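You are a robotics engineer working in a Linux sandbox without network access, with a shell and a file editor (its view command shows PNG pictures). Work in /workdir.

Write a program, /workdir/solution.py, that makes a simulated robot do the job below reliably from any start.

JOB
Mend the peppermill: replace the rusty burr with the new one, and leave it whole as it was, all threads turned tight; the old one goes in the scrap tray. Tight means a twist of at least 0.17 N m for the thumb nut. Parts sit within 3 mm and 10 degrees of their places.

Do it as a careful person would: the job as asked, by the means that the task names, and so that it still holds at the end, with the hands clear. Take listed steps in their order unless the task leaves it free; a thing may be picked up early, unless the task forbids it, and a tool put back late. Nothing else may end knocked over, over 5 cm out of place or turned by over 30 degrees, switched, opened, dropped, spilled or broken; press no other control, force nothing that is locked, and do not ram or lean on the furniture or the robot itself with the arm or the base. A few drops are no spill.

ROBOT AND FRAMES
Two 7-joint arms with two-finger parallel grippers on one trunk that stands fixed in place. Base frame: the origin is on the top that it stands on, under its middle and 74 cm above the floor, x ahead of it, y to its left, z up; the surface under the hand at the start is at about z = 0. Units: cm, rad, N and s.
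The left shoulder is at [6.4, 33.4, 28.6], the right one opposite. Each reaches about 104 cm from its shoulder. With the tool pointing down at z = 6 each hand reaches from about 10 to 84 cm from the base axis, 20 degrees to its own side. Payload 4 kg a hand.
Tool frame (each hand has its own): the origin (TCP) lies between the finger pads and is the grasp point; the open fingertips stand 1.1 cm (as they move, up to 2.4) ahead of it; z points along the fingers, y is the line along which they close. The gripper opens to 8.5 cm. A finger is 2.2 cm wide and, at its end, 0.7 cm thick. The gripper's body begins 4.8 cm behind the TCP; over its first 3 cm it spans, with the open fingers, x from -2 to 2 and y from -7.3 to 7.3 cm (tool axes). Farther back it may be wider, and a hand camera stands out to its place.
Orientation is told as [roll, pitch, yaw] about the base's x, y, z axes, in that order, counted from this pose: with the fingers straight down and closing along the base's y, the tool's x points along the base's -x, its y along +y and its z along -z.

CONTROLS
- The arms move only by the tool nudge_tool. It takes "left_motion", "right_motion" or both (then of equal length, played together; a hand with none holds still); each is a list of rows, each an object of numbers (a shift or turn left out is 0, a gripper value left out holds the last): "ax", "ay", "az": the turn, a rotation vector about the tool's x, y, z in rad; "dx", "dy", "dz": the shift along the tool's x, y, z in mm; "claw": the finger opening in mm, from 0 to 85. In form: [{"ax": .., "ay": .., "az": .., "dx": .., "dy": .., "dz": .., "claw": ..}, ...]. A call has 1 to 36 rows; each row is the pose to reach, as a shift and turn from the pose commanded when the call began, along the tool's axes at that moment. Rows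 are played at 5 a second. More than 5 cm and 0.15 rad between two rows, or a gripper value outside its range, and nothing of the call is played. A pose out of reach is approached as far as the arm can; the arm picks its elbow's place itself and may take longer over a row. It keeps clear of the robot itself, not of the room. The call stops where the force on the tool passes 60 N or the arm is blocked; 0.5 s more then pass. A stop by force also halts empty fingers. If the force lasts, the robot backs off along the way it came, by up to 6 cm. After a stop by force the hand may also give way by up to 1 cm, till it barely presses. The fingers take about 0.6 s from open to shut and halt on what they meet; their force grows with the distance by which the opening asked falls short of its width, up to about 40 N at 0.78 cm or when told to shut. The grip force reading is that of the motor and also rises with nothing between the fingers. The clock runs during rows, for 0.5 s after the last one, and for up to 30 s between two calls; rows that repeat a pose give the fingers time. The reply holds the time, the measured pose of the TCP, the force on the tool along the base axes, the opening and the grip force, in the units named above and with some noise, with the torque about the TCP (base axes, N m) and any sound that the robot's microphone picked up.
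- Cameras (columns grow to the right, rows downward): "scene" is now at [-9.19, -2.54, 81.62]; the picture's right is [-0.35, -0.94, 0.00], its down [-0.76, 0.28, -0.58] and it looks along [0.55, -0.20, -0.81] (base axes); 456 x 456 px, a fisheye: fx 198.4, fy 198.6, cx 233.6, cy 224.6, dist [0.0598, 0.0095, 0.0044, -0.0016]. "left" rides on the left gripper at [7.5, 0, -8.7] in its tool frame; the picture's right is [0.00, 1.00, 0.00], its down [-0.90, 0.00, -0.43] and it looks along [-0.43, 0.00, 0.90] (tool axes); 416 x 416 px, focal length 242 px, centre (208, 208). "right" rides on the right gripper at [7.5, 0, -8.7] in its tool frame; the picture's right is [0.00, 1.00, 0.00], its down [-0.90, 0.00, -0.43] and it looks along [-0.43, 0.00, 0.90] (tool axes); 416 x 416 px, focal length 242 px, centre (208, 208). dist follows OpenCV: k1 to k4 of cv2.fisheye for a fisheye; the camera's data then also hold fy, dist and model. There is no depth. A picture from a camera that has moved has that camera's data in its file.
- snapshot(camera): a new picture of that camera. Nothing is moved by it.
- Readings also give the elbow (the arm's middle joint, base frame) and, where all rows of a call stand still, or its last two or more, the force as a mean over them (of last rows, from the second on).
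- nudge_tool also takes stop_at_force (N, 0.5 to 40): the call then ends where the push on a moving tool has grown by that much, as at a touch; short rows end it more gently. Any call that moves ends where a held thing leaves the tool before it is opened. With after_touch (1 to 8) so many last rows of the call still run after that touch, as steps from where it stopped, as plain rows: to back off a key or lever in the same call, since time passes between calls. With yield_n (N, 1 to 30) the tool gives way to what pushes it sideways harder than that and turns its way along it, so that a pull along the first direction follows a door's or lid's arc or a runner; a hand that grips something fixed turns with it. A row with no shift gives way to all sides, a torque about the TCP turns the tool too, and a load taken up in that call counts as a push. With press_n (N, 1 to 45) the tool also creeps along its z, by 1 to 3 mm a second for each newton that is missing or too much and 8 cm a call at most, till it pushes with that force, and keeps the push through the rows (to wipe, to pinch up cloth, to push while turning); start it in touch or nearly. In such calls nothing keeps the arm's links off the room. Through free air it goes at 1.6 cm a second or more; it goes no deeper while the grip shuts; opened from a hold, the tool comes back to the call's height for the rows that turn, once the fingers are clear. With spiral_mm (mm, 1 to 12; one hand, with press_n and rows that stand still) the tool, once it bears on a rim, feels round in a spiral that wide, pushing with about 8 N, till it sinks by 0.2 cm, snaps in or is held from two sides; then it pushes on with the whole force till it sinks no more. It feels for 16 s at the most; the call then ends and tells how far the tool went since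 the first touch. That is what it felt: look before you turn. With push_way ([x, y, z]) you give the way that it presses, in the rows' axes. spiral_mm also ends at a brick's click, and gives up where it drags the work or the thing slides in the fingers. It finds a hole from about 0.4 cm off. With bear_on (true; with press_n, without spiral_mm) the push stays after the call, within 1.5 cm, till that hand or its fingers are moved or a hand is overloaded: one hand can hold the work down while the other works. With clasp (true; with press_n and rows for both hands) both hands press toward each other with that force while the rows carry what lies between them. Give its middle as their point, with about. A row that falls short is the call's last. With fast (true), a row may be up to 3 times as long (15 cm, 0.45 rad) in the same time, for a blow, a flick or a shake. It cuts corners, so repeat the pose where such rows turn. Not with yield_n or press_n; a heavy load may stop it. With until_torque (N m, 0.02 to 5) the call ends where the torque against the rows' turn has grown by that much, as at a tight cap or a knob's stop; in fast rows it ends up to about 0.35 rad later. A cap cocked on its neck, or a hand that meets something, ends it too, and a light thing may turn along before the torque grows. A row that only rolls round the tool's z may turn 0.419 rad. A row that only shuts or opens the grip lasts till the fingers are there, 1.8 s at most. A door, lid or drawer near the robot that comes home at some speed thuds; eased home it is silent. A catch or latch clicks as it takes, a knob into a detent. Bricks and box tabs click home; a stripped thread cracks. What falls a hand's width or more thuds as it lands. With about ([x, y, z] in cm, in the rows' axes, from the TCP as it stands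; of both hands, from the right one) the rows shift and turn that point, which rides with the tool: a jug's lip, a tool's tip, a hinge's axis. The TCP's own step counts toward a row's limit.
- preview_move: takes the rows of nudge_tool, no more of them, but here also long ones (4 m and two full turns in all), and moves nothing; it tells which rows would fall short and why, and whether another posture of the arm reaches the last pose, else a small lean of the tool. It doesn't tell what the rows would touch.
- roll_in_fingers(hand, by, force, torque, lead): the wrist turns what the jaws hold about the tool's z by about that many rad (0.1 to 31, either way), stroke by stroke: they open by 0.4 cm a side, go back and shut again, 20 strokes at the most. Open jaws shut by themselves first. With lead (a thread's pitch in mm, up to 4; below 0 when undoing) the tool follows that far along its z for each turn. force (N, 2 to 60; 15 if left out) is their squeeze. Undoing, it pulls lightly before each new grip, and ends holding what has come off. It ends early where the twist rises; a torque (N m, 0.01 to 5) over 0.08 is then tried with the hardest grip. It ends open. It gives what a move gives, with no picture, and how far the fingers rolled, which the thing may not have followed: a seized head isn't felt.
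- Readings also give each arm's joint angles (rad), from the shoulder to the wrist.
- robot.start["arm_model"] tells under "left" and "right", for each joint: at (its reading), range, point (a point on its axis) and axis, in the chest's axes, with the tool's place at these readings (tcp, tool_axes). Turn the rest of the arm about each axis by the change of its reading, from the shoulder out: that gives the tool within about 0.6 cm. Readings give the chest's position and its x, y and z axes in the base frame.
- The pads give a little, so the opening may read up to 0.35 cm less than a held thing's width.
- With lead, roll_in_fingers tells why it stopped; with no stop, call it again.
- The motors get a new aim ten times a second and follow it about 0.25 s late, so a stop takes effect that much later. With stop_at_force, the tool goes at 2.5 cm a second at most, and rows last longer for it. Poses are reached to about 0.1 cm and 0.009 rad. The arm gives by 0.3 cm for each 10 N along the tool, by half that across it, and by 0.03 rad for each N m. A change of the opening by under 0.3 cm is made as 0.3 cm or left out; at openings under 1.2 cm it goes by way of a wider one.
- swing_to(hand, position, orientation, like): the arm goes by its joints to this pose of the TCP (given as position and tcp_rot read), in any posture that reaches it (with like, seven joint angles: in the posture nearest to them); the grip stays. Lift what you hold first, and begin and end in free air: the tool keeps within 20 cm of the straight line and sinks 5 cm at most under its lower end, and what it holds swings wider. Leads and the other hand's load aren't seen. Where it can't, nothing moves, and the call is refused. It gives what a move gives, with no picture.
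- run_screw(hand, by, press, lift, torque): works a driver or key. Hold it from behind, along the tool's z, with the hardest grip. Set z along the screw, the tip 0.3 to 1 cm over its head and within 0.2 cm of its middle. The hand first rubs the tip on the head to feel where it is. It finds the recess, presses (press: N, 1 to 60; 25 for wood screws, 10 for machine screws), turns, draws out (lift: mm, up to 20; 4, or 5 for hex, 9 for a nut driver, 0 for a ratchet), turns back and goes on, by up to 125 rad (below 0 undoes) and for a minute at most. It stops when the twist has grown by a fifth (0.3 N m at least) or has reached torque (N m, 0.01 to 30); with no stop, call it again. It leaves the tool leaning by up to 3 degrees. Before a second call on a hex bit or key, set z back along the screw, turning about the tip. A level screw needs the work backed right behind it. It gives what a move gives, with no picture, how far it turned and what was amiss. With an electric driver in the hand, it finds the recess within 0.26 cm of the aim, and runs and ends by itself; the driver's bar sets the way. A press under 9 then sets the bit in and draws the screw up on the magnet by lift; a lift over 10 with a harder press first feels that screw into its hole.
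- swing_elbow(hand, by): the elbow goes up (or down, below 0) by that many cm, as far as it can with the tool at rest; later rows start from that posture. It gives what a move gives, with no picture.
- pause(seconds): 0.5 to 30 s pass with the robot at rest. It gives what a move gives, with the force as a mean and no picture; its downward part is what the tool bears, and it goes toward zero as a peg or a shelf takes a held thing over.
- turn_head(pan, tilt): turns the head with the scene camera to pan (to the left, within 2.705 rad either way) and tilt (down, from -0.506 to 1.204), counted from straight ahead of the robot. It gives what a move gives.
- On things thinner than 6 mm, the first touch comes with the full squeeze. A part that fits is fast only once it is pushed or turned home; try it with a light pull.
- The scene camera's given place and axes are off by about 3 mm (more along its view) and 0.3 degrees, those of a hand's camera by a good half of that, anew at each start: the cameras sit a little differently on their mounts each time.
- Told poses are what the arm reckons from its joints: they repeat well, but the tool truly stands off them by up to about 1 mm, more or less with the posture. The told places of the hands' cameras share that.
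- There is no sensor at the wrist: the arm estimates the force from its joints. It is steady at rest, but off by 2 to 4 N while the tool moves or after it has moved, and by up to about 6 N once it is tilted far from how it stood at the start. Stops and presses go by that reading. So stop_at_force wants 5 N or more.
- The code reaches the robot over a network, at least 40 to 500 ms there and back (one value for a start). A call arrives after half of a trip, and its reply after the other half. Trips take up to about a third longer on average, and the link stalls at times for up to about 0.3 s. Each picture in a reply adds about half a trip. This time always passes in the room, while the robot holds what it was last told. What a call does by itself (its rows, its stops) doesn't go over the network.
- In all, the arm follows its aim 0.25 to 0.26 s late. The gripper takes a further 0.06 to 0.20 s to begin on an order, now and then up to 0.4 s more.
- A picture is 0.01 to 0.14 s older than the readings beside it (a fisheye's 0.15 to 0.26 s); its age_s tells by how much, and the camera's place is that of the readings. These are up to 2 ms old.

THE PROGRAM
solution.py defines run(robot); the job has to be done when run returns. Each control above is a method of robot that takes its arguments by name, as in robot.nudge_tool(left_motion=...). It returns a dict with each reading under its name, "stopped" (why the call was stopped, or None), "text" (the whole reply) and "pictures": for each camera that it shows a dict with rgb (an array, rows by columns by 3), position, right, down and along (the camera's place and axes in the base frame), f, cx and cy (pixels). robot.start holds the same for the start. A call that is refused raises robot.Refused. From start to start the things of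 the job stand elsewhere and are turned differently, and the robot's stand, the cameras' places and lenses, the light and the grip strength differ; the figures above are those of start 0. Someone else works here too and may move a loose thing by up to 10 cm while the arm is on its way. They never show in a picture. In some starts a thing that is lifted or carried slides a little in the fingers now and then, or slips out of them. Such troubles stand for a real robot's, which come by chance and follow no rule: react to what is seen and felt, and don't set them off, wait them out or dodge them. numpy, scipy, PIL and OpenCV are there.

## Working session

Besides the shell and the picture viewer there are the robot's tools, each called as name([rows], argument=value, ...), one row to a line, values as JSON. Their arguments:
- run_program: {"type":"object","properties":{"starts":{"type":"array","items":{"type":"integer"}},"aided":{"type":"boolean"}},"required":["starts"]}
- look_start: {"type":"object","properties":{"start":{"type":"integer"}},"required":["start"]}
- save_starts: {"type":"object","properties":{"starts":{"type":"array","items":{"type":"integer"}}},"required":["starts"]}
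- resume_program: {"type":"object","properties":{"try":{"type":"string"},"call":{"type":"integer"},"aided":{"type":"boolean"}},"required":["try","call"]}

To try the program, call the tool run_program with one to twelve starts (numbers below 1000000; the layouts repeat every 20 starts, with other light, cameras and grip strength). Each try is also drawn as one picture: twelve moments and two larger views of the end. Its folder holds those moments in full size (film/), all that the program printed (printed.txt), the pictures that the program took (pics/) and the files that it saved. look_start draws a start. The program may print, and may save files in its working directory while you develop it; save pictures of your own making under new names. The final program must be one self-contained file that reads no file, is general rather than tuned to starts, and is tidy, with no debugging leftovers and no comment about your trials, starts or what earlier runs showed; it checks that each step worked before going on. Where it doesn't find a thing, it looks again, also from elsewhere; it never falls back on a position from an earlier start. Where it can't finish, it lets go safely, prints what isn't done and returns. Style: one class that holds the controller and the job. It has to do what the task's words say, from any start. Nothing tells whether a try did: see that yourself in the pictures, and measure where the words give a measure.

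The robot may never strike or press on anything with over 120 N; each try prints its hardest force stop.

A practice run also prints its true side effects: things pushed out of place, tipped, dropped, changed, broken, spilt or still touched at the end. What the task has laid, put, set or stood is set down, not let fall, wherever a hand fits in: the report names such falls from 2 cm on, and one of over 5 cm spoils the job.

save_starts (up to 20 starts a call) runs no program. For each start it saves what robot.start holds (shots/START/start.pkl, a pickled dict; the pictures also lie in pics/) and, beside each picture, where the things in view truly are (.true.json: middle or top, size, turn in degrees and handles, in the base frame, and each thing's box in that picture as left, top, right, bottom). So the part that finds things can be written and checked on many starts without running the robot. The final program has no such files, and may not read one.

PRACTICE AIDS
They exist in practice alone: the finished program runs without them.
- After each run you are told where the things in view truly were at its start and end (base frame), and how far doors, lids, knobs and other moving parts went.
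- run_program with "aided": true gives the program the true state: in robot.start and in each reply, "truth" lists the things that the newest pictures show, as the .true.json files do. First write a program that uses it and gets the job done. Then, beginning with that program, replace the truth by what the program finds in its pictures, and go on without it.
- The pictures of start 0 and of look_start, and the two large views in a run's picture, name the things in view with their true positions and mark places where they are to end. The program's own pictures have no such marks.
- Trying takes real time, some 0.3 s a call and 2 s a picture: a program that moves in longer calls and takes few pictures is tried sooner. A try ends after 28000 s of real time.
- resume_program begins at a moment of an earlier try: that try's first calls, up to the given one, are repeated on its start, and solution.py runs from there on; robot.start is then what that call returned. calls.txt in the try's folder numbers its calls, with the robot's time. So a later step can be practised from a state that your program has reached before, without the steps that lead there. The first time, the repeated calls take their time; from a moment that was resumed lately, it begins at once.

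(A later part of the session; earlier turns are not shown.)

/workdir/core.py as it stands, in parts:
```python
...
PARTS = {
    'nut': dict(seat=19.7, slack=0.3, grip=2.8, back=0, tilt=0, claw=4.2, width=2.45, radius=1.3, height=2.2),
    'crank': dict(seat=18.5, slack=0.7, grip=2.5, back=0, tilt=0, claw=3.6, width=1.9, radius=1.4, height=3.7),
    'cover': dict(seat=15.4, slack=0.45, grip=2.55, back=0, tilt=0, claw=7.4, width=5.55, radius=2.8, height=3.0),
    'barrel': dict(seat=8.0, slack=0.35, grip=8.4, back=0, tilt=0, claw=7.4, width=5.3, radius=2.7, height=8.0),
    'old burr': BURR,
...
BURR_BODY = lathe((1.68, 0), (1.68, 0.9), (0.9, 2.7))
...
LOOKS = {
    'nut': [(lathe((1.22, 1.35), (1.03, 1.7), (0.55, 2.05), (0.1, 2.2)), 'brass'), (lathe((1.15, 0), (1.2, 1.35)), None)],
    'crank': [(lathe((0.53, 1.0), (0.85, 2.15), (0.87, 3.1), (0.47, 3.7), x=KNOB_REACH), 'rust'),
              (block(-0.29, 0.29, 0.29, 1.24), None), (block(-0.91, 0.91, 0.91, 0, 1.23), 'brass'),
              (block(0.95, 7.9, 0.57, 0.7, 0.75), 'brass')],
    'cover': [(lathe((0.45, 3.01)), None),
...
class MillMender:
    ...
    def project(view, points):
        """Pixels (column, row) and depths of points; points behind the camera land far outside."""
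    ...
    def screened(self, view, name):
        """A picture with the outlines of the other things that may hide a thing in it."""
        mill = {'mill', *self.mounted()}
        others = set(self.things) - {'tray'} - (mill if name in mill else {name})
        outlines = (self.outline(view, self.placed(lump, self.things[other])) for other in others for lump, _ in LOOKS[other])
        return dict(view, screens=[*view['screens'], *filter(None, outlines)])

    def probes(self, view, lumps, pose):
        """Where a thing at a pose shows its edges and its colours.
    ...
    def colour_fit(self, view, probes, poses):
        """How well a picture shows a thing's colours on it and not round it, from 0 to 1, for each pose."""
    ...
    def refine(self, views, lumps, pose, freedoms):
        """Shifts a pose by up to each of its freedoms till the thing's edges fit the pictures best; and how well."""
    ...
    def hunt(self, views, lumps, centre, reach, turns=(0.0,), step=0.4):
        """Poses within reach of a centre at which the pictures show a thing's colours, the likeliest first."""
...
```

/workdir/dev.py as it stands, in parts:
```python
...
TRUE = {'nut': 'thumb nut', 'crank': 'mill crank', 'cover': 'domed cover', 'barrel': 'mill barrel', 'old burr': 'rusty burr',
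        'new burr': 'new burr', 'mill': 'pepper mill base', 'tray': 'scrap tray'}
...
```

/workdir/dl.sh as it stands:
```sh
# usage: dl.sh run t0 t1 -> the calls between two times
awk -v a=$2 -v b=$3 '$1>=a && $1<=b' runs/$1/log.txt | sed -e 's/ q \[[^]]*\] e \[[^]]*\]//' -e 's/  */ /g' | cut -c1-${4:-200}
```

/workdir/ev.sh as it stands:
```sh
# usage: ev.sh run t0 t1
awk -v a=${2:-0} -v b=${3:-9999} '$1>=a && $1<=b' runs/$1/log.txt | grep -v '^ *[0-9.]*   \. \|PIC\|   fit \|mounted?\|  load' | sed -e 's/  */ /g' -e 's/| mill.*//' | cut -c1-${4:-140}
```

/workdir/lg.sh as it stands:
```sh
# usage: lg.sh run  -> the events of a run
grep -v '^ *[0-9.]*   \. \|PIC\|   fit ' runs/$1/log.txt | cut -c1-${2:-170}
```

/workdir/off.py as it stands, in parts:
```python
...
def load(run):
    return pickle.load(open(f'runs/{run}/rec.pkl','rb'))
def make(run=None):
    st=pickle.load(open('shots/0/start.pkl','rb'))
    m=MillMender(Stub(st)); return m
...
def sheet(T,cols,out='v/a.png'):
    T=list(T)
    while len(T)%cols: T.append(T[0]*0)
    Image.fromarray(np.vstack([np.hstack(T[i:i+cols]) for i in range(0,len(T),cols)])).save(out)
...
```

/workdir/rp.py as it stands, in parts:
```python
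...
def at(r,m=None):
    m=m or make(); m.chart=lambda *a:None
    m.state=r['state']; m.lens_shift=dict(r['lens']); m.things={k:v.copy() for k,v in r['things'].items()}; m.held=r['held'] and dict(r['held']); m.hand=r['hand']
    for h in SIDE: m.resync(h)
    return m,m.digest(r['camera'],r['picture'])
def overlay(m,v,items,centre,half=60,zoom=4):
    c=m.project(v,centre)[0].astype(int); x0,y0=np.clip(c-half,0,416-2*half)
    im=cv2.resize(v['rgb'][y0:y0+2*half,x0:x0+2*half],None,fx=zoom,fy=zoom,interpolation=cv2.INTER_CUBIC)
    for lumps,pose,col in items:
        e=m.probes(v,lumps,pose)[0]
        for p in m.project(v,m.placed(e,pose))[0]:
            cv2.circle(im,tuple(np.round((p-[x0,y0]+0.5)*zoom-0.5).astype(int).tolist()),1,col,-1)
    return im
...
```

```bash
cd /workdir; for s in 307 317 318 309 304 427; do echo == $s; sh lg.sh 035_start$s 130 | grep -i 'DRAG\|LOST\|SEARCH\|SHIFT\|MOUNT \|False' | cut -c1-140; done; sh ev.sh 035_start318 0 9999 110 | head -90
```

```text
== 307
 402.0 MOUNT new burr 10.78
 407.8 MOUNT new burr 9.05
 420.6 MOUNT new burr 0.02
 455.2 MOUNT barrel 0.01
 485.6 MOUNT cover -0.02
 517.4 MOUNT crank 1.05
 522.5 MOUNT crank -0.01
 550.7 MOUNT nut 0.01
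== 317
 313.9 MOUNT new burr 10.8
 328.7 MOUNT new burr 0.0
 353.9 MOUNT barrel 0.02
 376.3 MOUNT cover 0.0
 395.7 MOUNT crank 2.08
 403.7 MOUNT crank 0.0
 422.4 MOUNT nut -0.03
== 318
 466.9 MOUNT new burr 10.67
 480.0 MOUNT new burr -0.09
 526.1 MOUNT barrel 0.88
 544.9 MOUNT barrel 0.17
 561.2 SEARCH cover
 577.5 SEARCHED cover [12.2  21.59  0.    1.96] err [-0.2  -0.01  0.   -0.  ] tilt 0
 606.8 MOUNT cover 3.83
 614.3 MOUNT cover -0.36
 640.5 MOUNT crank 2.05
 650.4 MOUNT crank -0.01
 676.7 MOUNT nut -0.02
== 309
 307.9 MOUNT new burr 12.06
 321.6 MOUNT new burr 0.24
 346.9 MOUNT barrel 0.39
 365.1 MOUNT barrel -0.07
 385.1 MOUNT cover 3.98
 392.0 MOUNT cover -0.05
 411.7 MOUNT crank 1.99
 418.8 MOUNT crank -0.08
 438.3 MOUNT nut -0.04
 516.6 DRAGGED [55.0, 36.0, 10.3] -180.0 -> [54.9, 35.9, 10.4] -180.0
 524.4 DRAGGED [54.9, 35.9, 10.4] -180.0 -> [55.0, 35.8, 10.3] 180.0
== 304
 317.8 LOST new burr
 320.4 SEARCH new burr
 329.4 SEARCHED new burr [ 52.24 -39.49   0.    -0.  ] err [-0.16  0.01  0.    0.  ] tilt 0
 353.8 MOUNT new burr 0.0
 379.9 MOUNT barrel 0.08
 403.4 MOUNT cover 0.01
 425.0 MOUNT crank 2.06
 431.7 MOUNT crank 0.01
 452.7 MOUNT nut -0.09
== 427
 387.1 MOUNT new burr 10.8
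 398.5 MOUNT new burr -0.04
 428.8 MOUNT barrel 0.0
 456.4 MOUNT cover 0.03
 484.4 MOUNT crank 2.08
 491.3 MOUNT crank 0.02
 517.8 MOUNT nut 0.06
 43.5 CAL [13.85 5.01 0.05 -0.1 0.07] [269.4 269.7 269.7 270.1] 0.12
 43.5 FOUND mill [13.85 5.01 0. 4.71] err [-0.15 0.01 0. -0.27] tilt 0
 43.5 FOUND tray [19.61 -9.68 0. 5.4 ] err [-0.19 -0.08 0. -0.44] tilt 0
 43.5 FOUND new burr [ 2.19 -21.65 0. 4.71] err [-0.31 0.05 0. 0. ] tilt 0
 43.5 TRANSFER nut table
 43.5 refused [-3.2 15.6 6.8 7.1 0. ] right hand would fall short: row 7 (row 7: the arm would meet the robot'
 43.5 refused [-3.2 15.6 6.8 6.3 0. ] right hand would fall short: row 6, 7 (row 6: the arm would meet the rob
 43.5 refused [-3.2 15.6 6.8 6.3 0. ] right hand would fall short: row 6, 7 (row 6: the arm would meet the rob
 55.6 SPOT nut True [13.8 5.05 19.7 4.72] err [-0.2 0.05 0. 0. ] tilt 0 
 205.8 refused [-3.3 15.5 6.8 6.3 0. ] right hand would fall short: row 2, 3 (row 2: the arm would meet the ro
 210.2 OVER table True [in hand [0.12, -0.07, -0.23] tilt 0] 
 219.2 SPOT nut True [ 0.23 15.45 0. 4.87] err [-0.17 0.05 0. -0. ] tilt 0 
 219.2 TRANSFER crank table
 225.3 SPOT crank True [13.74 5.05 18.5 4.71] err [-0.16 -0.03 0. -0.14] tilt 5 
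 238.3 OVER table True [in hand [0.04, 0.02, -0.06] tilt 5] 
 247.7 SPOT crank True [19.55 18.04 0. 5.49] err [-0.12 0.11 0. -0.69] tilt 0 
 247.7 TRANSFER cover table
 247.7 refused [-5.6 21.6 6.5 5.5 0. ] right hand would fall short: row 6, 7 (row 6: the arm would meet the ro
 247.7 refused [-5.6 21.6 6.5 5.5 0. ] right hand would fall short: row 6, 7 (row 6: the arm would meet the ro
 247.7 refused [-6.8 18. 6.5 5.5 0. ] right hand would fall short: row 6, 7 (row 6: the arm would meet the rob
 247.7 refused [-6.8 18. 6.5 5.5 0. ] right hand would fall short: row 6, 7 (row 6: the arm would meet the rob
 247.7 refused [-5.6 21.6 6.5 6.3 0. ] right hand would fall short: row 6, 7 (row 6: the arm would meet the ro
 247.7 refused [-6.8 18. 6.5 6.3 0. ] right hand would fall short: row 6, 7 (row 6: the arm would meet the rob
 247.7 refused [-5.6 21.6 6.5 6.3 0. ] right hand would fall short: row 6, 7 (row 6: the arm would meet the ro
 247.7 refused [-6.8 18. 6.5 6.3 0. ] right hand would fall short: row 6, 7 (row 6: the arm would meet the rob
 247.7 refused [-5.6 21.6 6.5 5.5 0. ] right hand would fall short: row 6, 7, 8 (row 6: the arm would meet the
 247.7 refused [-6.8 18. 6.5 5.5 0. ] right hand would fall short: row 6, 7, 8 (row 6: the arm would meet the 
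 247.7 refused [-5.6 21.6 6.5 6.3 0. ] right hand would fall short: row 6, 7, 8 (row 6: the arm would meet the
 247.7 refused [-6.8 18. 6.5 6.3 0. ] right hand would fall short: row 6, 7, 8 (row 6: the arm would meet the 
 247.7 refused [-6.8 14.4 6.5 6.3 0. ] right hand would fall short: row 6, 7 (row 6: the arm would meet the ro
 247.7 refused [-6.8 14.4 6.5 6.3 0. ] right hand would fall short: row 6, 7 (row 6: the arm would meet the ro
 247.7 refused [-6.8 14.4 6.5 7.1 0. ] right hand would fall short: row 6, 7 (row 6: the arm would meet the ro
 247.7 refused [-6.8 14.4 6.5 6.3 0. ] right hand would fall short: row 6, 7, 8 (row 6: the arm would meet the
 247.7 refused [-5.6 10.8 6.5 4.7 0. ] right hand would fall short: row 6, 7 (row 6: the arm would meet the ro
 247.7 refused [-5.6 10.8 6.5 4.7 0. ] right hand would fall short: row 6, 7 (row 6: the arm would meet the ro
 247.7 refused [-6.8 14.4 6.5 7.1 0. ] right hand would fall short: row 7, 8 (row 7: the arm would meet the ro
 247.7 refused [-5.6 10.8 6.5 4.7 0. ] right hand would fall short: row 6, 7, 8 (row 6: the arm would meet the
 247.7 refused [-6.8 14.4 6.5 7.1 0. ] right hand would fall short: row 7, 8 (row 7: the arm would meet the ro
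 247.7 refused [-4.4 25.2 6.5 6.3 0. ] right hand would fall short: row 6, 7 (row 6: the arm would meet the ro
 247.7 refused [-4.4 25.2 6.5 6.3 0. ] right hand would fall short: row 7, 8 (row 7: the arm would meet the ro
 247.7 refused [-4.4 25.2 6.5 6.3 0. ] right hand would fall short: row 7, 8 (row 7: the arm would meet the ro
 247.7 refused [12.4 21.6 6.5 2.4 0. ] right hand would fall short: row 6 (row 6: the arm would meet the robot
 261.7 SPOT cover True [13.76 5.03 15.4 4.71] err [-0.14 0.03 0. -0. ] tilt 0 
 272.9 refused [-5.5 21.6 6.6 5.5 0. ] right hand would fall short: row 2, 3 (row 2: the arm would meet the ro
 272.9 refused [-5.5 21.6 6.6 5.5 0. ] right hand would fall short: row 2, 3 (row 2: the arm would meet the ro
 272.9 refused [-5.6 21.7 6.6 6.3 0. ] right hand would fall short: row 2, 3 (row 2: the arm would meet the ro
 272.9 refused [-6.8 18.1 6.6 6.3 0. ] right hand would fall short: row 2, 3 (row 2: the arm would meet the ro
 272.9 refused [-6.7 18. 6.6 5.5 0. ] right hand would fall short: row 2, 3 (row 2: the arm would meet the rob
 272.9 refused [-6.7 18. 6.6 5.5 0. ] right hand would fall short: row 2, 3 (row 2: the arm would meet the rob
 272.9 refused [-5.6 21.7 6.6 6.3 0. ] right hand would fall short: row 2, 3 (row 2: the arm would meet the ro
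 272.9 refused [-6.8 18.1 6.6 6.3 0. ] right hand would fall short: row 2, 3 (row 2: the arm would meet the ro
 272.9 refused [-5.5 21.6 6.6 5.5 0. ] right hand would fall short: row 2, 3, 4 (row 2: the arm would meet the
 272.9 refused [-5.6 21.7 6.6 6.3 0. ] right hand would fall short: row 2, 3, 4 (row 2: the arm would meet the
 272.9 refused [-6.8 18.1 6.6 6.3 0. ] right hand would fall short: row 2, 3, 4 (row 2: the arm would meet the
 272.9 refused [-6.7 18. 6.6 5.5 0. ] right hand would fall short: row 2, 3, 4 (row 2: the arm would meet the 
 272.9 refused [-6.8 14.3 6.6 3.9 0. ] right hand would fall short: row 2, 3 (row 2: the arm would meet the ro
 272.9 refused [-6.8 14.5 6.6 6.3 0. ] right hand would fall short: row 2, 3 (row 2: the arm would meet the ro
 272.9 refused [-6.8 14.3 6.6 3.9 0. ] right hand would fall short: row 2, 3 (row 2: the arm would meet the ro
 272.9 refused [-6.8 14.5 6.6 6.3 0. ] right hand would fall short: row 2, 3 (row 2: the arm would meet the ro
 272.9 refused [-6.8 14.3 6.6 3.9 0. ] right hand would fall short: row 2, 3, 4 (row 2: the arm would meet the
 272.9 refused [-5.5 10.8 6.6 4.7 0. ] right hand would fall short: row 2, 3 (row 2: the arm would meet the ro
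 272.9 refused [-5.5 10.8 6.6 4.7 0. ] right hand would fall short: row 2, 3 (row 2: the arm would meet the ro
 272.9 refused [-6.8 14.5 6.6 6.3 0. ] right hand would fall short: row 2, 3, 4 (row 2: the arm would meet the
 272.9 refused [-5.5 10.8 6.6 4.7 0. ] right hand would fall short: row 2, 3, 4 (row 2: the arm would meet the
 272.9 refused [-4.4 25.3 6.6 6.3 0. ] right hand would fall short: row 2, 3 (row 2: the arm would meet the ro
 272.9 refused [-4.4 25.3 6.6 6.3 0. ] right hand would fall short: row 3, 4 (row 3: the arm would meet the ro
 272.9 refused [-4.4 25.3 6.6 6.3 0. ] right hand would fall short: row 2, 3, 4 (row 2: the arm would meet the
 289.7 OVER table True [in hand [-0.08, 0.04, -0.03] tilt 0] 
 298.0 SPOT cover True [12.24 21.59 0. 1.96] err [-0.16 -0.01 0. -0. ] tilt 0 
 298.0 TRANSFER barrel table
 298.0 refused [-5.6 10.8 12.4 4.7 0. ] right hand would fall short: row 7 (row 7: the arm would meet the robo
 298.0 refused [-5.6 10.8 12.4 4.7 0. ] right hand would fall short: row 7 (row 7: the arm would meet the robo
 298.0 refused [-5.6 10.8 12.4 4.7 0. ] right hand would fall short: row 8 (row 8: the arm would meet the robo
 298.0 refused [-6.8 18. 12.4 3.1 0. ] right hand would fall short: row 6, 7 (row 6: the arm would meet the ro
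 298.0 refused [-6.8 18. 12.4 3.1 0. ] right hand would fall short: row 6, 7 (row 6: the arm would meet the ro
 298.0 refused [-6.8 18. 12.4 3.1 0. ] right hand would fall short: row 6, 7, 8 (row 6: the arm would meet the
 298.0 refused [-6.8 14.4 12.4 3.1 0. ] right hand would fall short: row 6, 7 (row 6: the arm would meet the r
 298.0 refused [-6.8 14.4 12.4 3.1 0. ] right hand would fall short: row 6, 7 (row 6: the arm would meet the r
 298.0 refused [-6.8 18. 12.4 3.9 0. ] right hand would fall short: row 6, 7 (row 6: the arm would meet the ro
 298.0 refused [-6.8 18. 12.4 3.9 0. ] right hand would fall short: row 6, 7 (row 6: the arm would meet the ro
 298.0 refused [-6.8 14.4 12.4 3.1 0. ] right hand would fall short: row 6, 7, 8 (row 6: the arm would meet th
 298.0 refused [-6.8 18. 12.4 3.9 0. ] right hand would fall short: row 6, 7, 8 (row 6: the arm would meet the
 298.0 refused [-6.8 14.4 12.4 3.9 0. ] right hand would fall short: row 6, 7 (row 6: the arm would meet the r
 298.0 refused [-6.8 14.4 12.4 3.9 0. ] right hand would fall short: row 6, 7 (row 6: the arm would meet the r
 298.0 refused [-6.8 14.4 12.4 3.9 0. ] right hand would fall short: row 7, 8 (row 7: the arm would meet the r
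 298.0 refused [-5.6 21.6 12.4 5.5 0. ] right hand would fall short: row 6, 7 (row 6: the arm would meet the r
 298.0 refused [-5.6 21.6 12.4 5.5 0. ] right hand would fall short: row 7, 8 (row 7: the arm would meet the r
 298.0 refused [-5.6 21.6 12.4 5.5 0. ] right hand would fall short: row 7, 8 (row 7: the arm would meet the r
 298.0 refused [-5.6 21.6 12.4 2.4 0. ] right hand would fall short: row 6, 7 (row 6: the arm would meet the r
 298.0 refused [-5.6 21.6 12.4 2.4 0. ] right hand would fall short: row 6, 7 (row 6: the arm would meet the r
```

View /workdir/runs/035_start318/film.png

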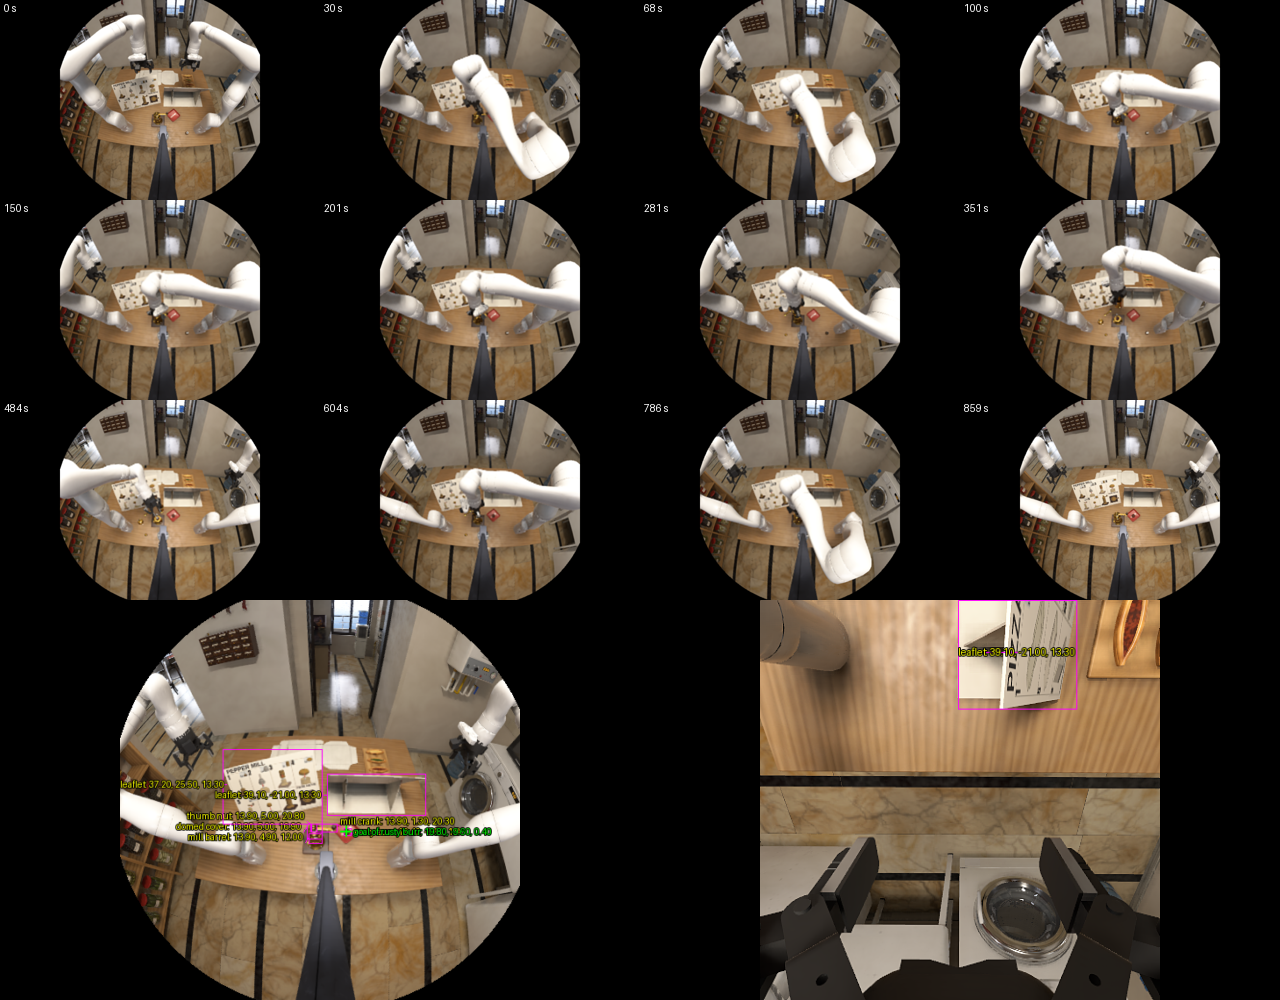

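```bash
cd /workdir; sh dl.sh 035_start318 540 625 230 | grep -v refused | cut -c1-220; sh ev.sh 035_start304 300 360
```

```text
 543.6 . nudge r {'press_n': 6, 'spiral_mm': 4, 'push_way': [0.0, 0.0, 1.0]} [14.09, 4.74, 16.31] [-0.012, -0.005, 2.752] F [0.7, 1.8, 2.7] w 5.36 the right tool went since the first touch: [0.43, -0.11, -0.42] stops so 
 544.9 . nudge r {'stop_at_force': 5} [14.16, 4.78, 16.27] [-0.004, -0.01, 2.757] F [-0.5, 0.6, -2.8] w 5.36 2 (right hand): TOUCH stops so far: 2 [in hand [-0.07, 0.06, 0.17] tilt 0]
 544.9 MOUNT barrel 0.17
 546.2 . nudge r [14.05, 4.71, 16.31] [0.005, -0.007, 2.758] F [-0.2, 0.0, -0.5] w 7.4 stops so far: 2 
 548.2 . nudge r [14.11, 4.73, 24.17] [0.004, -0.007, 2.758] F [0.5, -0.8, 0.8] w 7.4 stops so far: 2 
 549.3 . nudge r [14.08, 4.71, 27.12] [0.004, -0.007, 2.758] F [-0.6, -0.1, 0.9] w 8.52 stops so far: 2 
 549.3 PIC 41 spot barrel
 549.3 fit mill [13.79 4.98 0. 4.72] 1 0.63 0.4
 549.3 mounted? barrel [ 8. 0.63 83.87 29.23]
 549.3 SPOT barrel True [13.79 4.98 8. 4.72] err [-0.11 0.08 0. 0. ] tilt 0 | mill [13.79 4.98 0. 4.72] err [-0.11 -0.02 0. 0.4 ] tilt 0
 549.3 TRANSFER cover mill
 552.2 . nudge r [13.12, 13.2, 27.01] [0.007, 0.002, 2.564] F [0.2, 0.3, -0.7] w 8.52 stops so far: 2 
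 554.1 . nudge r [12.07, 21.59, 9.54] [0.007, -0.002, 2.356] F [0.0, -0.3, 1.2] w 8.52 stops so far: 2 
 554.1 PIC 42 spot cover
 554.1 fit cover [12.21 21.63 0. 1.96] 1 0.66 1.0
 554.1 SPOT cover True [12.21 21.63 0. 1.96] err [-0.19 0.03 0. -0. ] tilt 0 | mill 
 556.1 . nudge r [12.11, 21.54, 6.12] [0.005, -0.002, 2.356] F [0.1, -0.2, 1.3] w 7.4 stops so far: 2 
 558.7 . nudge r {'stop_at_force': 9} [12.01, 21.56, 3.29] [0.005, -0.004, 2.358] F [0.2, -0.5, -0.2] w 7.4 9 (right hand): the arm was blocked (arm near the robot's body) stops so far: 3 
 560.0 . nudge r [12.01, 21.55, 3.27] [0.005, -0.002, 2.356] F [0.1, -0.5, -0.3] w 8.19 stops so far: 3 
 561.2 . nudge r [12.04, 21.5, 9.23] [0.0, -0.005, 2.358] F [-0.7, 0.0, -1.3] w 8.19 stops so far: 3 
 561.2 SEARCH cover
 562.8 . nudge r [12.03, 21.51, 9.21] [0.002, -0.005, 2.358] F [-0.6, -0.2, -1.3] w 8.52 stops so far: 3 
 564.6 . pause r {'seconds': 1.0} [12.03, 21.51, 9.21] [0.002, -0.005, 2.358] F [-0.7, -0.2, -1.2] w 8.52 stops so far: 3 
 567.3 . nudge r [12.22, 21.65, 31.53] [-0.002, 0.002, 2.241] F [-0.3, 0.0, 0.1] w 8.52 stops so far: 3 
 567.3 PIC 43 search cover
 569.5 . nudge r [12.1, 21.66, 39.02] [-0.004, 0.004, 2.242] F [-0.1, -0.1, -0.5] w 8.52 stops so far: 3 
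 573.0 . nudge r [12.14, 21.68, 38.94] [0.003, 0.0, -2.407] F [-0.3, 1.3, -0.4] w 8.52 stops so far: 3 
 576.2 . nudge r [12.17, 21.7, 38.99] [0.003, 0.0, -0.899] F [0.3, -0.7, 0.9] w 8.52 stops so far: 3 
 577.5 . nudge r [12.2, 21.65, 31.52] [0.002, 0.0, -0.902] F [-0.1, -1.2, -0.1] w 8.52 stops so far: 3 
 577.5 PIC 44 search cover
 577.5 fit cover [12.2 21.59 0. 1.96] 2 0.75 0.96
 577.5 fit cover [ 0.98 17.01 0. 1.96] 2 0.05 0.0
 577.5 fit cover [22.12 18.24 0. 1.96] 2 0.04 0.0
 577.5 fit cover [-0.28 14.02 0. 1.96] 2 0.03 0.0
 577.5 fit cover [18.96 15.82 0. 1.96] 2 0.02 0.0
 577.5 fit cover [-1.07 16.64 0. 1.96] 2 0.02 0.0
 577.5 fit cover [21.31 13.11 0. 1.96] 2 0.03 0.01
 577.5 fit cover [37.48 6.93 0. 1.96] 1 0.34 0.26
 577.5 SEARCHED cover [12.2 21.59 0. 1.96] err [-0.2 -0.01 0. -0. ] tilt 0
 582.4 . nudge r [23.45, 17.47, 31.46] [-0.004, -0.002, -2.416] F [-0.6, -0.6, 1.1] w 8.52 stops so far: 3 
 585.7 . nudge r [12.23, 21.59, 19.96] [0.003, 0.005, 2.349] F [0.3, -0.4, 0.8] w 8.52 stops so far: 3 
 587.2 . nudge r [12.2, 21.57, 9.47] [0.005, 0.005, 2.351] F [-0.5, -0.2, 0.3] w 8.52 stops so far: 3 
 587.2 PIC 45 spot cover
 587.2 fit cover [12.21 21.62 0. 1.96] 1 0.68 1.0
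 587.2 SPOT cover True [12.21 21.62 0. 1.96] err [-0.19 0.02 0. -0. ] tilt 0 | mill 
 589.2 . nudge r [12.26, 21.67, 6.19] [0.003, 0.005, 2.351] F [-0.7, -0.6, 0.0] w 7.4 stops so far: 3 
 591.9 . nudge r {'stop_at_force': 9} [12.22, 21.62, 2.5] [0.003, 0.005, 2.351] F [-0.2, 0.3, 0.0] w 7.4 stops so far: 3 
 593.8 . nudge r [12.22, 21.64, 2.55] [0.002, 0.004, 2.351] F [0.1, 0.2, -0.1] w 5.53 stops so far: 3 
 593.8 PIC 46 spot cover
 593.8 load cover [0.04 0.01 0. ] 0.63
 596.0 . nudge r [12.19, 21.62, 6.57] [0.002, 0.004, 2.351] F [-0.4, 0.2, -1.0] w 5.53 stops so far: 3 [in hand [0.1, -0.01, 0.02] tilt 0]
 599.5 . nudge r [0.99, 12.21, 25.71] [0.003, -0.002, -2.552] F [-0.5, 0.2, -1.2] w 5.53 stops so far: 3 [in hand [0.18, 0.02, 0.06] tilt 1]
 602.6 . nudge r [13.82, 4.91, 25.66] [0.0, 0.002, -1.171] F [-0.8, 0.0, -1.1] w 5.53 stops so far: 3 [in hand [0.17, -0.05, 0.01] tilt 0]
 602.6 PIC 47 over mill cover
 602.6 load cover [0. 0. 0.36] 0.41
 602.6 fit mill [13.76 5.03 0. 4.69] 1 0.61 0.44
 602.6 OVER mill True [in hand [0.17, -0.05, -0.35] tilt 0] [13.76 5.03 0. 4.69] err [-0.14 0.03 0. -1.26] tilt 0
 604.5 . nudge r [13.73, 5.01, 24.49] [0.0, 0.0, -1.173] F [-0.2, 0.4, -1.6] w 5.53 stops so far: 3 [in hand [0.14, 0.03, -0.32] tilt 0]
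 606.8 . nudge r {'stop_at_force': 5} [13.8, 4.93, 22.14] [0.0, 0.0, -1.173] F [-0.3, -0.8, -0.5] w 5.53 8 (right hand): TOUCH stops so far: 3 [in hand [0.15, -0.04, -0.27] tilt 1]
 606.8 MOUNT cover 3.83
 613.0 . nudge r {'press_n': 6, 'spiral_mm': 4, 'push_way': [0.0, 0.0, 1.0]} [13.98, 4.82, 17.95] [-0.007, 0.003, -1.175] F [-1.3, -0.1, 0.7] w 5.53 2 (right hand): it sank and bears again, or is held from two sides the 
 614.3 . nudge r {'stop_at_force': 5} [14.03, 4.83, 17.95] [-0.005, 0.004, -1.175] F [0.4, -0.8, 0.3] w 5.53 1 (right hand): TOUCH stops so far: 3 [in hand [0.15, -0.06, -0.36] tilt 0]
 614.3 MOUNT cover -0.36
 615.6 . nudge r [14.02, 4.84, 17.95] [-0.005, 0.004, -1.175] F [0.2, -0.3, -0.1] w 7.45 stops so far: 3 
 617.4 . nudge r [14.02, 4.85, 24.09] [-0.005, 0.005, -1.175] F [0.5, 0.8, 0.6] w 7.45 stops so far: 3 
 619.0 . nudge r [14.03, 4.83, 27.11] [-0.005, 0.005, -1.175] F [0.3, -0.5, 1.0] w 8.52 stops so far: 3 
 619.0 PIC 48 spot cover
 619.0 fit mill [13.74 5.06 0. 4.71] 1 0.58 0.44
 619.0 mounted? cover [15.4 0.56 65.98 50.49]
 619.0 SPOT cover True [13.74 5.06 15.4 4.71] err [-0.16 0.06 0. -0. ] tilt 0 | mill [13.74 5.06 0. 4.71] err [-0.16 0.06 0. -0.32] tilt 0
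 619.0 TRANSFER crank mill
 621.8 . nudge r [16.8, 11.45, 27.0] [-0.009, -0.006, -0.983] F [-0.7, -1.2, 0.1] w 8.52 stops so far: 3 
 623.6 . nudge r [19.53, 18.06, 10.09] [-0.009, 0.004, -0.796] F [-1.2, -0.7, 1.5] w 8.52 stops so far: 3 
 623.6 PIC 49 spot crank
 623.6 fit crank [19.53 18.06 0. 5.49] 1 0.61 0.5
 623.6 SPOT crank True [19.53 18.06 0. 5.49] err [-0.14 0.13 0. -0.69] tilt 0 | mill 
 307.1 SPOT old burr True [ 80.28 -32.99 0.4 -1.18] err [-0.12 -0.09 0. -0. ] tilt 0 
 307.1 TRANSFER new burr mill
 309.7 SPOT new burr True [ 58.59 -32.12 0. -0. ] err [-0.11 -0.02 0. 0. ] tilt 0 
 317.8 LOST new burr
 320.4 SEARCH new burr
 329.4 SEARCHED new burr [ 52.24 -39.49 0. -0. ] err [-0.16 0.01 0. 0. ] tilt 0
 332.4 SPOT new burr True [ 52.25 -39.49 0. -0. ] err [-0.15 0.01 0. 0. ] tilt 0 
 345.8 OVER mill True [in hand [0.11, 0.06, -0.11] tilt 0] [ 49.84 -21.01 0. -0.01] err [-0.16 -0.01 0. -0.34] tilt 0
 353.8 MOUNT new burr 0.0
 358.6 SPOT new burr True [ 49.82 -21.09 8.7 0. ] err [-0.28 0.01 0. 0. ] tilt 0 
 358.6 TRANSFER barrel mill
```

```bash
cd /workdir; grep -H LOST runs/0[2-3]*/log.txt | cut -c1-80; cat ds.py | head -60; cat > t1.py <<'E'
from rp import *
import sys
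rows=[]
for run in sys.argv[1:]:
    recs=load(run)
    for r in recs:
        if r['tag'].startswith('near'):
            name=r['tag'][5:]
            m,v=at(r)
            t=[t for t in r['truth'] if t['name']==TRUE[name]]
            c=np.array([*r['things'][name][:2],1.2])
            im=overlay(m,v,[],c,half=40 if name in('nut','new burr') else 80,zoom=3 if name in('nut','new burr') else 1.5)
            cv2.putText(im,'%s %s'%(name,t and (t[0]['tilt'],t[0]['yaw'])),(2,12),0,0.45,(255,255,255),1)
            rows.append(im)
while len(rows)%5: rows.append(rows[0]*0)
cv2.imwrite('v/a.png',np.vstack([np.hstack(rows[i:i+5]) for i in range(0,len(rows),5)])[...,::-1])
E
python3 t1.py 034_start412
```

```text
runs/023_start212/log.txt: 195.9 LOST cover
runs/023_start212/log.txt: 213.6 LOST cover
runs/023_start212/log.txt: 228.7 LOST cover
runs/023_start212/log.txt: 243.2 LOST cover
runs/023_start212/log.txt: 260.0 LOST cover
runs/023_start212/log.txt: 274.8 LOST cover
runs/023_start212/log.txt: 289.6 LOST cover
runs/023_start212/log.txt: 304.3 LOST cover
runs/023_start218/log.txt: 199.4 LOST cover
runs/024_start216/log.txt: 310.9 LOST barrel
runs/027_start216/log.txt: 216.0 LOST barrel
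runs/027_start310/log.txt: 323.9 LOST cover
runs/028_start408/log.txt: 224.7 LOST barrel
runs/028_start408/log.txt: 249.1 LOST barrel
runs/028_start408/log.txt: 422.7 LOST nut
runs/028_start417/log.txt: 159.6 LOST nut
runs/028_start417/log.txt: 318.5 LOST new burr
runs/035_start304/log.txt: 317.8 LOST new burr
from off import *
import glob,os
def runs(pat='0[12][0-9]_start*'):
    return [os.path.basename(os.path.dirname(f)) for f in sorted(glob.glob(f'runs/{pat}/rec.pkl'))]
def tr(r,name):
    """true pose in this very record, or None"""
    if not any(t['name']==TRUE[name] for t in r['truth']): return None
    return true([r],name)
def lathe(profile,n=24):
    a=np.arange(n)*math.tau/n
    return np.array([(r*math.cos(t),r*math.sin(t),z) for r,z in profile for t in a])
def box(x0,x1,h,z0,z1): return np.array([(x,y,z) for x in (x0,x1) for y in (-h,h) for z in (z0,z1)],float)
def put(l,p):
    c,s=math.cos(p[3]),math.sin(p[3]); return l@np.array([[c,s,0],[-s,c,0],[0,0,1]])+p[:3]
```

View /workdir/v/a.png

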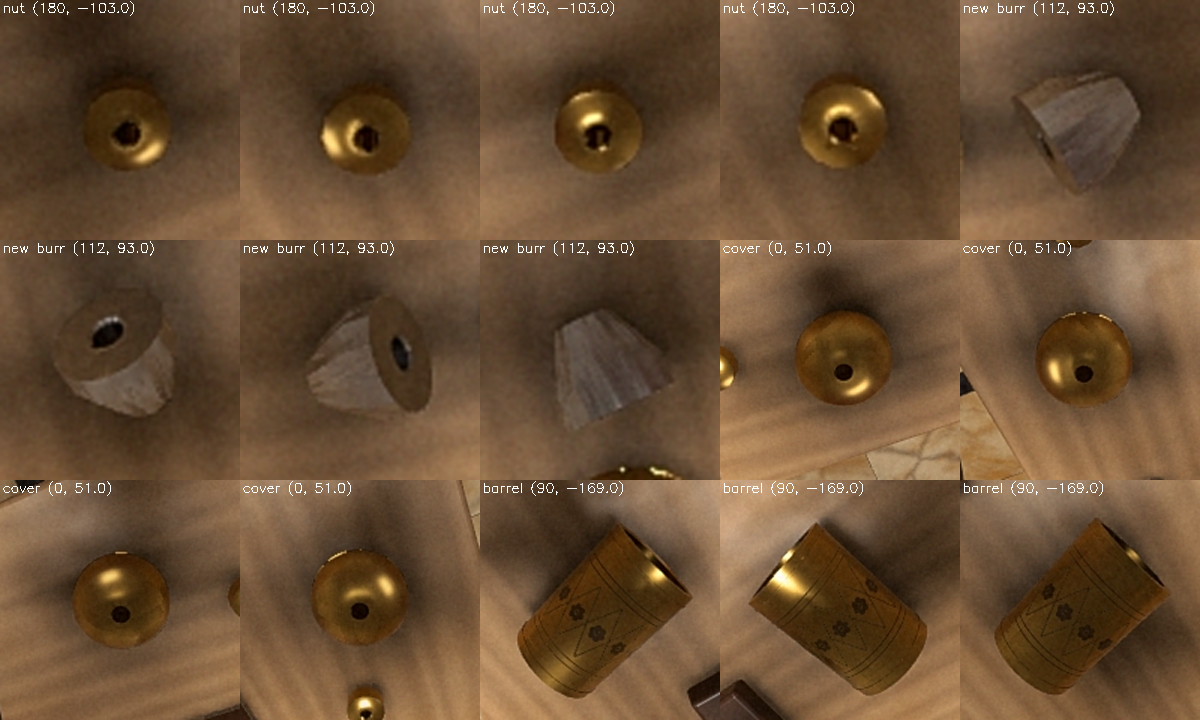

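```bash
cd /workdir; cat off.py; sh ev.sh 024_start216 300 380; sh ev.sh 027_start216 205 270;  sh ev.sh 028_start408 215 290; sh ev.sh 028_start408 410 460; sh ev.sh 027_start310 315 360
```

```text
import pickle, numpy as np, cv2, sys, math
from PIL import Image
from core import *
class Stub:
    Refused=Exception
    def __init__(s,start): s.start=start
    def preview_move(s,**k): return {'text':'ok'}
def load(run):
    return pickle.load(open(f'runs/{run}/rec.pkl','rb'))
def make(run=None):
    st=pickle.load(open('shots/0/start.pkl','rb'))
    m=MillMender(Stub(st)); return m
TRUE = {'nut': 'thumb nut', 'crank': 'mill crank', 'cover': 'domed cover', 'barrel': 'mill barrel', 'old burr': 'rusty burr',
        'new burr': 'new burr', 'mill': 'pepper mill base', 'tray': 'scrap tray'}
def true(recs,name):
    known={}
    for r in recs:
        for t in r['truth']: known[t['name']]=t
    t=known.get(TRUE[name])
    if name=='mill' and not t:
        t=known.get('mill crank'); yaw=math.radians(t['yaw']); return np.array([t['centre'][0]-3.72*math.cos(yaw),t['centre'][1]-3.72*math.sin(yaw),0,yaw])
    if name=='tray' and not t:
        t=known.get('mill scrap'); return np.array([*t['top'][:2],0,math.radians(t['yaw'])])
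    if not t: return None
    yaw=math.radians(t['yaw']); p=np.array([*t['centre'][:2],t['foot_top_z'][0],yaw])
    if name=='crank':
        p[:2]-=(3.72+0.032*t['tilt'])*np.array([math.cos(yaw),math.sin(yaw)]); p[2]+=0.14*t['tilt']
    return p
def draw(m):
    D,B=m.table_maps(); im=np.zeros(D.shape+(3,),np.uint8)
    im[B>0]=(70,110,50); im[B>4]=(90,160,70); im[D==0]=(250,220,40)
    for s in STAND+[s for n in m.things for s in m.solids(n)]:
        im[np.abs(m.beside(s,m.ground))<0.25]=255
    return im[::-1,::-1].copy()
def sheet(T,cols,out='v/a.png'):
    T=list(T)
    while len(T)%cols: T.append(T[0]*0)
    Image.fromarray(np.vstack([np.hstack(T[i:i+cols]) for i in range(0,len(T),cols)])).save(out)
if __name__=='__main__':
    T=[]
    for run in sys.argv[1:]:
        recs=load(run); m=make()
        for r in recs: m.digest(r['camera'],r['picture'])
        for n in ('mill','tray','new burr'): m.things[n]=true(recs,n)
        T.append(draw(m))
    sheet(T,4)
 302.3 SPOT new burr True [ 50.1 -20.72 8.7 0.01] err [-0. 0.18 0. -0. ] tilt 0 
 302.3 TRANSFER barrel mill
 305.7 SPOT barrel True [ 41.34 -34.67 0. 0.8 ] err [-0.06 0.13 0. 0. ] tilt 0 
 310.9 LOST barrel
 313.6 SEARCH barrel
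 324.1 SEARCHED barrel [ 32.73 -32.79 0. 0.8 ] err [0.03 0.21 0. 0. ] tilt 0
 326.9 SPOT barrel True [ 32.74 -32.85 0. 0.8 ] err [0.04 0.15 0. 0. ] tilt 0 
 337.6 slid barrel 0.13 0.38
 337.6 OVER mill True [in hand [-0.02, -0.12, 0.02] tilt 0] [ 50.1 -20.74 0. 0.02] err [-0. 0.26 0. -0.08] tilt 0
 346.1 MOUNT barrel 0.07
 350.4 SPOT barrel True [ 50.12 -20.77 8. 0.01] err [ 0.02 0.13 0. -0. ] tilt 0 
 350.4 TRANSFER cover mill
 353.8 SPOT cover True [ 35.18 -22.71 0. 0.4 ] err [-0.02 0.09 0. -0. ] tilt 0 
 364.1 slid cover -0.07 0.61
 364.1 OVER mill True [in hand [0.11, -0.04, -0.01] tilt 0] [ 50.12 -20.76 0. 0.01] err [ 0.02 0.24 0. -0.33] tilt 0
 374.1 MOUNT cover -0.02
 378.4 SPOT cover True [ 50.09 -20.81 15.4 0.02] err [-0.01 0.09 0. -0. ] tilt 0 
 378.4 TRANSFER crank mill
 207.0 SPOT barrel True [ 50.04 -20.8 8. 0.01] err [ 0.04 0.1 0. -0. ] tilt 0 
 216.0 LOST barrel
 216.0 SEARCH barrel
 222.8 SEARCHED barrel [ 50.09 -20.75 8. 0.01] err [-0.01 0.15 0. -0. ] tilt 0
 224.7 SPOT barrel True [ 50.09 -20.75 8. 0.01] err [-0.01 0.15 0. -0. ] tilt 0 
 238.4 OVER table True [in hand [0.17, -0.02, -0.0] tilt 0] 
 246.2 SPOT barrel True [ 35.28 -15.47 0. 0.39] err [-0.02 0.13 0. -0. ] tilt 0 
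 246.2 TRANSFER old burr tray
 251.1 SPOT old burr True [ 50.07 -20.7 8.7 0.01] err [0.07 0.2 0. 0. ] tilt 0 
 215.5 SPOT barrel True [ 55.18 -16.15 8. 0.01] err [ 0.08 -0.05 0. 0. ] tilt 0 
 224.7 LOST barrel
 224.7 SEARCH barrel
 232.2 SEARCHED barrel [ 55.13 -16.15 8. -0. ] err [ 0.03 -0.15 0. 0. ] tilt 0
 234.2 SPOT barrel True [ 55.16 -16.17 8. 0. ] err [ 0.06 -0.17 0. 0. ] tilt 0 
 247.5 OVER table True [in hand [0.08, 0.04, -0.04] tilt 0] 
 249.1 LOST barrel
 249.1 SEARCH barrel
 258.2 SEARCHED barrel [ 34.72 -10.71 0. 0.01] err [ 0.12 -0.21 0. 0. ] tilt 0
 258.2 TRANSFER old burr tray
 262.8 SPOT old burr True [ 55.31 -16.2 8.7 -0.01] err [ 0.21 -0.1 0. -0. ] tilt 0 
 282.8 OVER tray True [in hand [0.29, 0.13, -0.14] tilt 0] [ 85.83 -20.81 0. 0.6 ] err [ 0.33 -0.21 0. -0.77] tilt 0
 412.0 SPOT crank True [ 55.23 -16.18 18.5 0. ] err [ 0.31 -0.18 0. 0.25] tilt 5 
 412.0 TRANSFER nut mill
 416.1 SPOT nut True [ 41.3 -15.76 0. -0.37] err [ 0.1 -0.06 0. -0. ] tilt 0 
 422.7 LOST nut
 422.7 SEARCH nut
 453.9 SEARCHED nut [ 41.75 -15.88 0. -0.37] err [ 0.05 -0.18 0. -0. ] tilt 0
 453.9 refused [ 55.2 -16.2 25.9 4.3 0. ] right hand would fall short: row 7, 8 (row 7: joint 6, 7 at its end (1 is at the shoulder); short 
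 453.9 refused [ 55.2 -16.2 25.9 4.3 0. ] right hand would fall short: row 7, 8 (row 7: joint 6, 7 at its end (1 is at the shoulder); short 
 453.9 refused [ 55.2 -16.2 25.9 4.3 0. ] right hand would fall short: row 7, 8 (row 7: joint 6, 7 at its end (1 is at the shoulder); short 
 458.6 SPOT nut True [ 41.69 -15.79 0. -0.37] err [-0.01 -0.09 0. -0. ] tilt 0 
 315.5 SPOT barrel True [55.02 36.01 8. 3.14] err [-0.08 0.01 0. -0. ] tilt 0 
 315.5 TRANSFER cover mill
 318.8 SPOT cover True [69.94 33.53 0. 2.35] err [-0.06 0.03 0. -0. ] tilt 0 
 323.9 LOST cover
 326.6 SEARCH cover
 336.2 SEARCHED cover [66.23 27.22 0. 2.35] err [ 0.03 -0.08 0. -0. ] tilt 0
 339.0 SPOT cover True [66.19 27.3 0. 2.35] err [-0.01 -0. 0. -0. ] tilt 0 
 349.1 OVER mill True [in hand [0.03, -0.02, 0.01] tilt 0] [55.02 36.04 0. 3.14] err [ 0.02 0.04 0. -0.24] tilt 0
 354.2 MOUNT cover -0.05
 358.1 SPOT cover True [55. 36.06 15.4 3.15] err [ 0. 0.06 0. -0. ] tilt 0 
 358.1 TRANSFER crank mill
```

```bash
cd /workdir; cp core.py core_v2.py; cat > t2.py <<'E'
from rp import *
import sys, itertools
WAIST={'nut':(0,0,0.7),'crank':(7.5,0,2.5),'cover':(0,0,1.0),'barrel':(0,0,4),'old burr':(0,0,0.45),'new burr':(0,0,0.45)}
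FALLS={'nut':[(0,1.57),(0,2.17),(0,math.pi)],'crank':[(1.57,1.57),(-1.57,1.57)],'cover':[(0,math.pi)],'barrel':[(0,1.57)],'old burr':[(0,1.95),(0,math.pi)],'new burr':[(0,1.95),(0,math.pi)]}
def L(*profile,x=0.0):
    a=np.arange(24)*math.tau/24
    return np.array([(x+r*math.cos(t),r*math.sin(t),z) for r,z in profile for t in a])
UNDER={'nut':[(L((0.35,-0.01)),None),(L((1.15,0),(1.22,1.35),(1.03,1.7),(0.55,2.05),(0.1,2.2)),'brass')],
 'new burr':[(L((0.46,-0.01)),None),(BURR_BODY,'steel')],'old burr':[(L((0.46,-0.01)),None),(BURR_BODY,'rust')],
 'cover':[(L((2.1,-0.01)),None),LOOKS['cover'][1]],'barrel':LOOKS['barrel'][1:],'crank':LOOKS['crank']}
def tipped(name,spin,lean):
    if not lean: return LOOKS[name]
    R=Rotation.from_euler('zy',[spin,lean])
    lumps=[(R.apply(l-WAIST[name]),s) for l,s in UNDER[name]]
    low=min(l[:,2].min() for l,_ in lumps)
    return [(l-[0,0,low],s) for l,s in lumps]
if __name__=='__main__':
  T=[]
  for run in sys.argv[1:]:
    recs=load(run)
    for tag,G in itertools.groupby(recs,key=lambda r:r['tag']):
        G=list(G)
        if not tag.startswith(('far','near')): continue
        name=tag.split(' ',1)[1]
        m=make(); m.log=lambda *a:None
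        views=[]
        for r in G:
            m,v=at(r,m); views.append(m.screened(v,name))
        t=[t for r in G for t in r['truth'] if t['name']==TRUE[name]]
        c=G[0]['things'][name]
        print(run,tag,len(views),np.round(c[:2],1),t and (t[0]['tilt'],t[0]['yaw']))
        if tag.startswith('far'):
            print('   hunt',[np.round(p[:2]-c[:2],1).tolist() for p in m.hunt(views,LOOKS[name],c,20,np.arange(0,math.tau,0.3) if name=='crank' else [0])])
            continue
        t0=time.time(); res=[]
        for fall in [(0,0)]+FALLS[name]:
            lumps=tipped(name,*fall); k=0.5+0.4*PARTS[name]['height']
            fits=[m.refine(views,lumps,[*c[:2],0,yaw],[[k,0,0,0],[0,k,0,0],[0,0,0,0.4]]) for yaw in (np.arange(8)*math.tau/8 if 0<fall[1]<3 else [0])]
            p,e=max(fits,key=lambda f:f[1])
            col=np.mean([m.colour_fit(v,m.probes(v,lumps,p),p[None]) for v in views])
            print('   ',np.round(fall,2),np.round(p,2),'e %.2f c %.2f'%(e,col),np.round(sorted(f[1] for f in fits)[::-1],2))
            res.append((e,lumps,p))
        print('   time',round(time.time()-t0,1))
        e,lumps,p=max(res,key=lambda r:r[0])
        big=name not in('nut','new burr','old burr')
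        T+=[overlay(m,v,[(lumps,p,(0,255,0))],np.array([*c[:2],1.2]),half=80 if big else 40,zoom=1.5 if big else 3) for v in views]
  sheet(T,5)
E
python3 t2.py 034_start412
```

```text
034_start412 far nut 4 [59.1 50. ] (180, -103.0)
   hunt [[0.0, 0.0], [4.4, -24.4], [9.2, -22.4], [10.4, -20.0], [-19.2, 16.4], [13.6, -1.6], [-19.6, 22.0], [-24.8, 22.0]]
034_start412 near nut 4 [59.1 50. ] (180, -103.0)
    [0 0] [58.94 50.07  0.   -0.11] e 0.46 c 0.94 [0.46]
    [0.   1.57] [58.86 50.2   0.    5.27] e 0.48 c 0.94 [0.48 0.47 0.47 0.46 0.46 0.45 0.45 0.45]
    [0.   2.17] [59.06 49.93  0.    2.39] e 0.50 c 0.91 [0.5  0.5  0.5  0.48 0.48 0.47 0.47 0.46]
    [0.   3.14] [58.96 49.99  0.   -0.13] e 0.58 c 0.95 [0.58]
   time 0.8
034_start412 far new burr 4 [39.5 52.3] (112, 93.0)
   hunt [[-2.8, -20.8], [-6.4, -20.4], [9.2, -11.2], [3.6, 8.4], [0.8, 8.8], [9.2, -15.2], [11.6, -10.0]]
034_start412 near new burr 4 [39.5 52.3] (112, 93.0)
    [0 0] [39.49 52.35  0.   -0.06] e 0.12 c 0.04 [0.12]
    [0.   1.95] [40.29 52.41  0.    3.38] e 0.37 c 0.02 [0.37 0.37 0.18 0.17 0.13 0.13 0.12 0.11]
    [0.   3.14] [39.54 52.06  0.    0.09] e 0.13 c 0.03 [0.13]
   time 0.6
034_start412 far cover 4 [52.  52.5] (0, 51.0)
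   hunt [[0.0, 0.0], [14.4, -23.6], [16.0, -1.6], [22.8, -7.6], [-24.0, 20.0], [17.2, -24.8], [13.2, -4.0], [-17.6, 22.8]]
034_start412 near cover 4 [52.  52.5] (0, 51.0)
    [0 0] [51.89 52.45  0.   -0.  ] e 0.67 c 0.97 [0.67]
    [0.   3.14] [51.93 52.52  0.   -0.02] e 0.32 c 0.78 [0.32]
   time 0.2
034_start412 far barrel 4 [69.6 42.5] (90, -169.0)
   hunt [[0.4, -1.6], [0.0, 1.2], [0.8, -5.2], [-12.4, 8.0], [-0.4, -15.6], [-24.8, 24.0], [-18.0, 6.8], [-1.2, 5.2]]
034_start412 near barrel 3 [69.6 42.5] (90, -169.0)
    [0 0] [67.7  43.32  0.   -0.1 ] e 0.07 c 0.25 [0.07]
    [0.   1.57] [69.5  42.47  0.    4.9 ] e 0.58 c 0.89 [0.58 0.56 0.48 0.48 0.14 0.14 0.1  0.08]
   time 0.6
```

```bash
cd /workdir; cp v/a.png v/b.png; cat > t3.py <<'E'
from rp import *
import sys
T=[]
for run,sel in (('034_start412',lambda r:r['tag']=='far new burr'),('028_start417',lambda r:r['tag']=='search new burr')):
    recs=[r for r in load(run) if sel(r)][:4]
    for r in recs:
        m,v=at(r)
        t=[t for t in r['truth'] if t['name']=='new burr']
        if not t: continue
        c=m.project(v,np.array(t[0]['centre']))[0].astype(int); x0,y0=np.clip(c-30,0,416-60)
        cr=lambda im: cv2.resize(im[y0:y0+60,x0:x0+60],None,fx=2.5,fy=2.5,interpolation=cv2.INTER_NEAREST)
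        g=lambda a: cr(np.dstack([np.uint8(np.clip(a,0,1)*255)]*3))
        T.append(np.hstack([cr(v['rgb']),g(-v['warm']*2),g(v['light']*0.5+0.5),g(v['steel'])]))
sheet(T,2)
E
python3 t3.py
```

```text
(no output)
```

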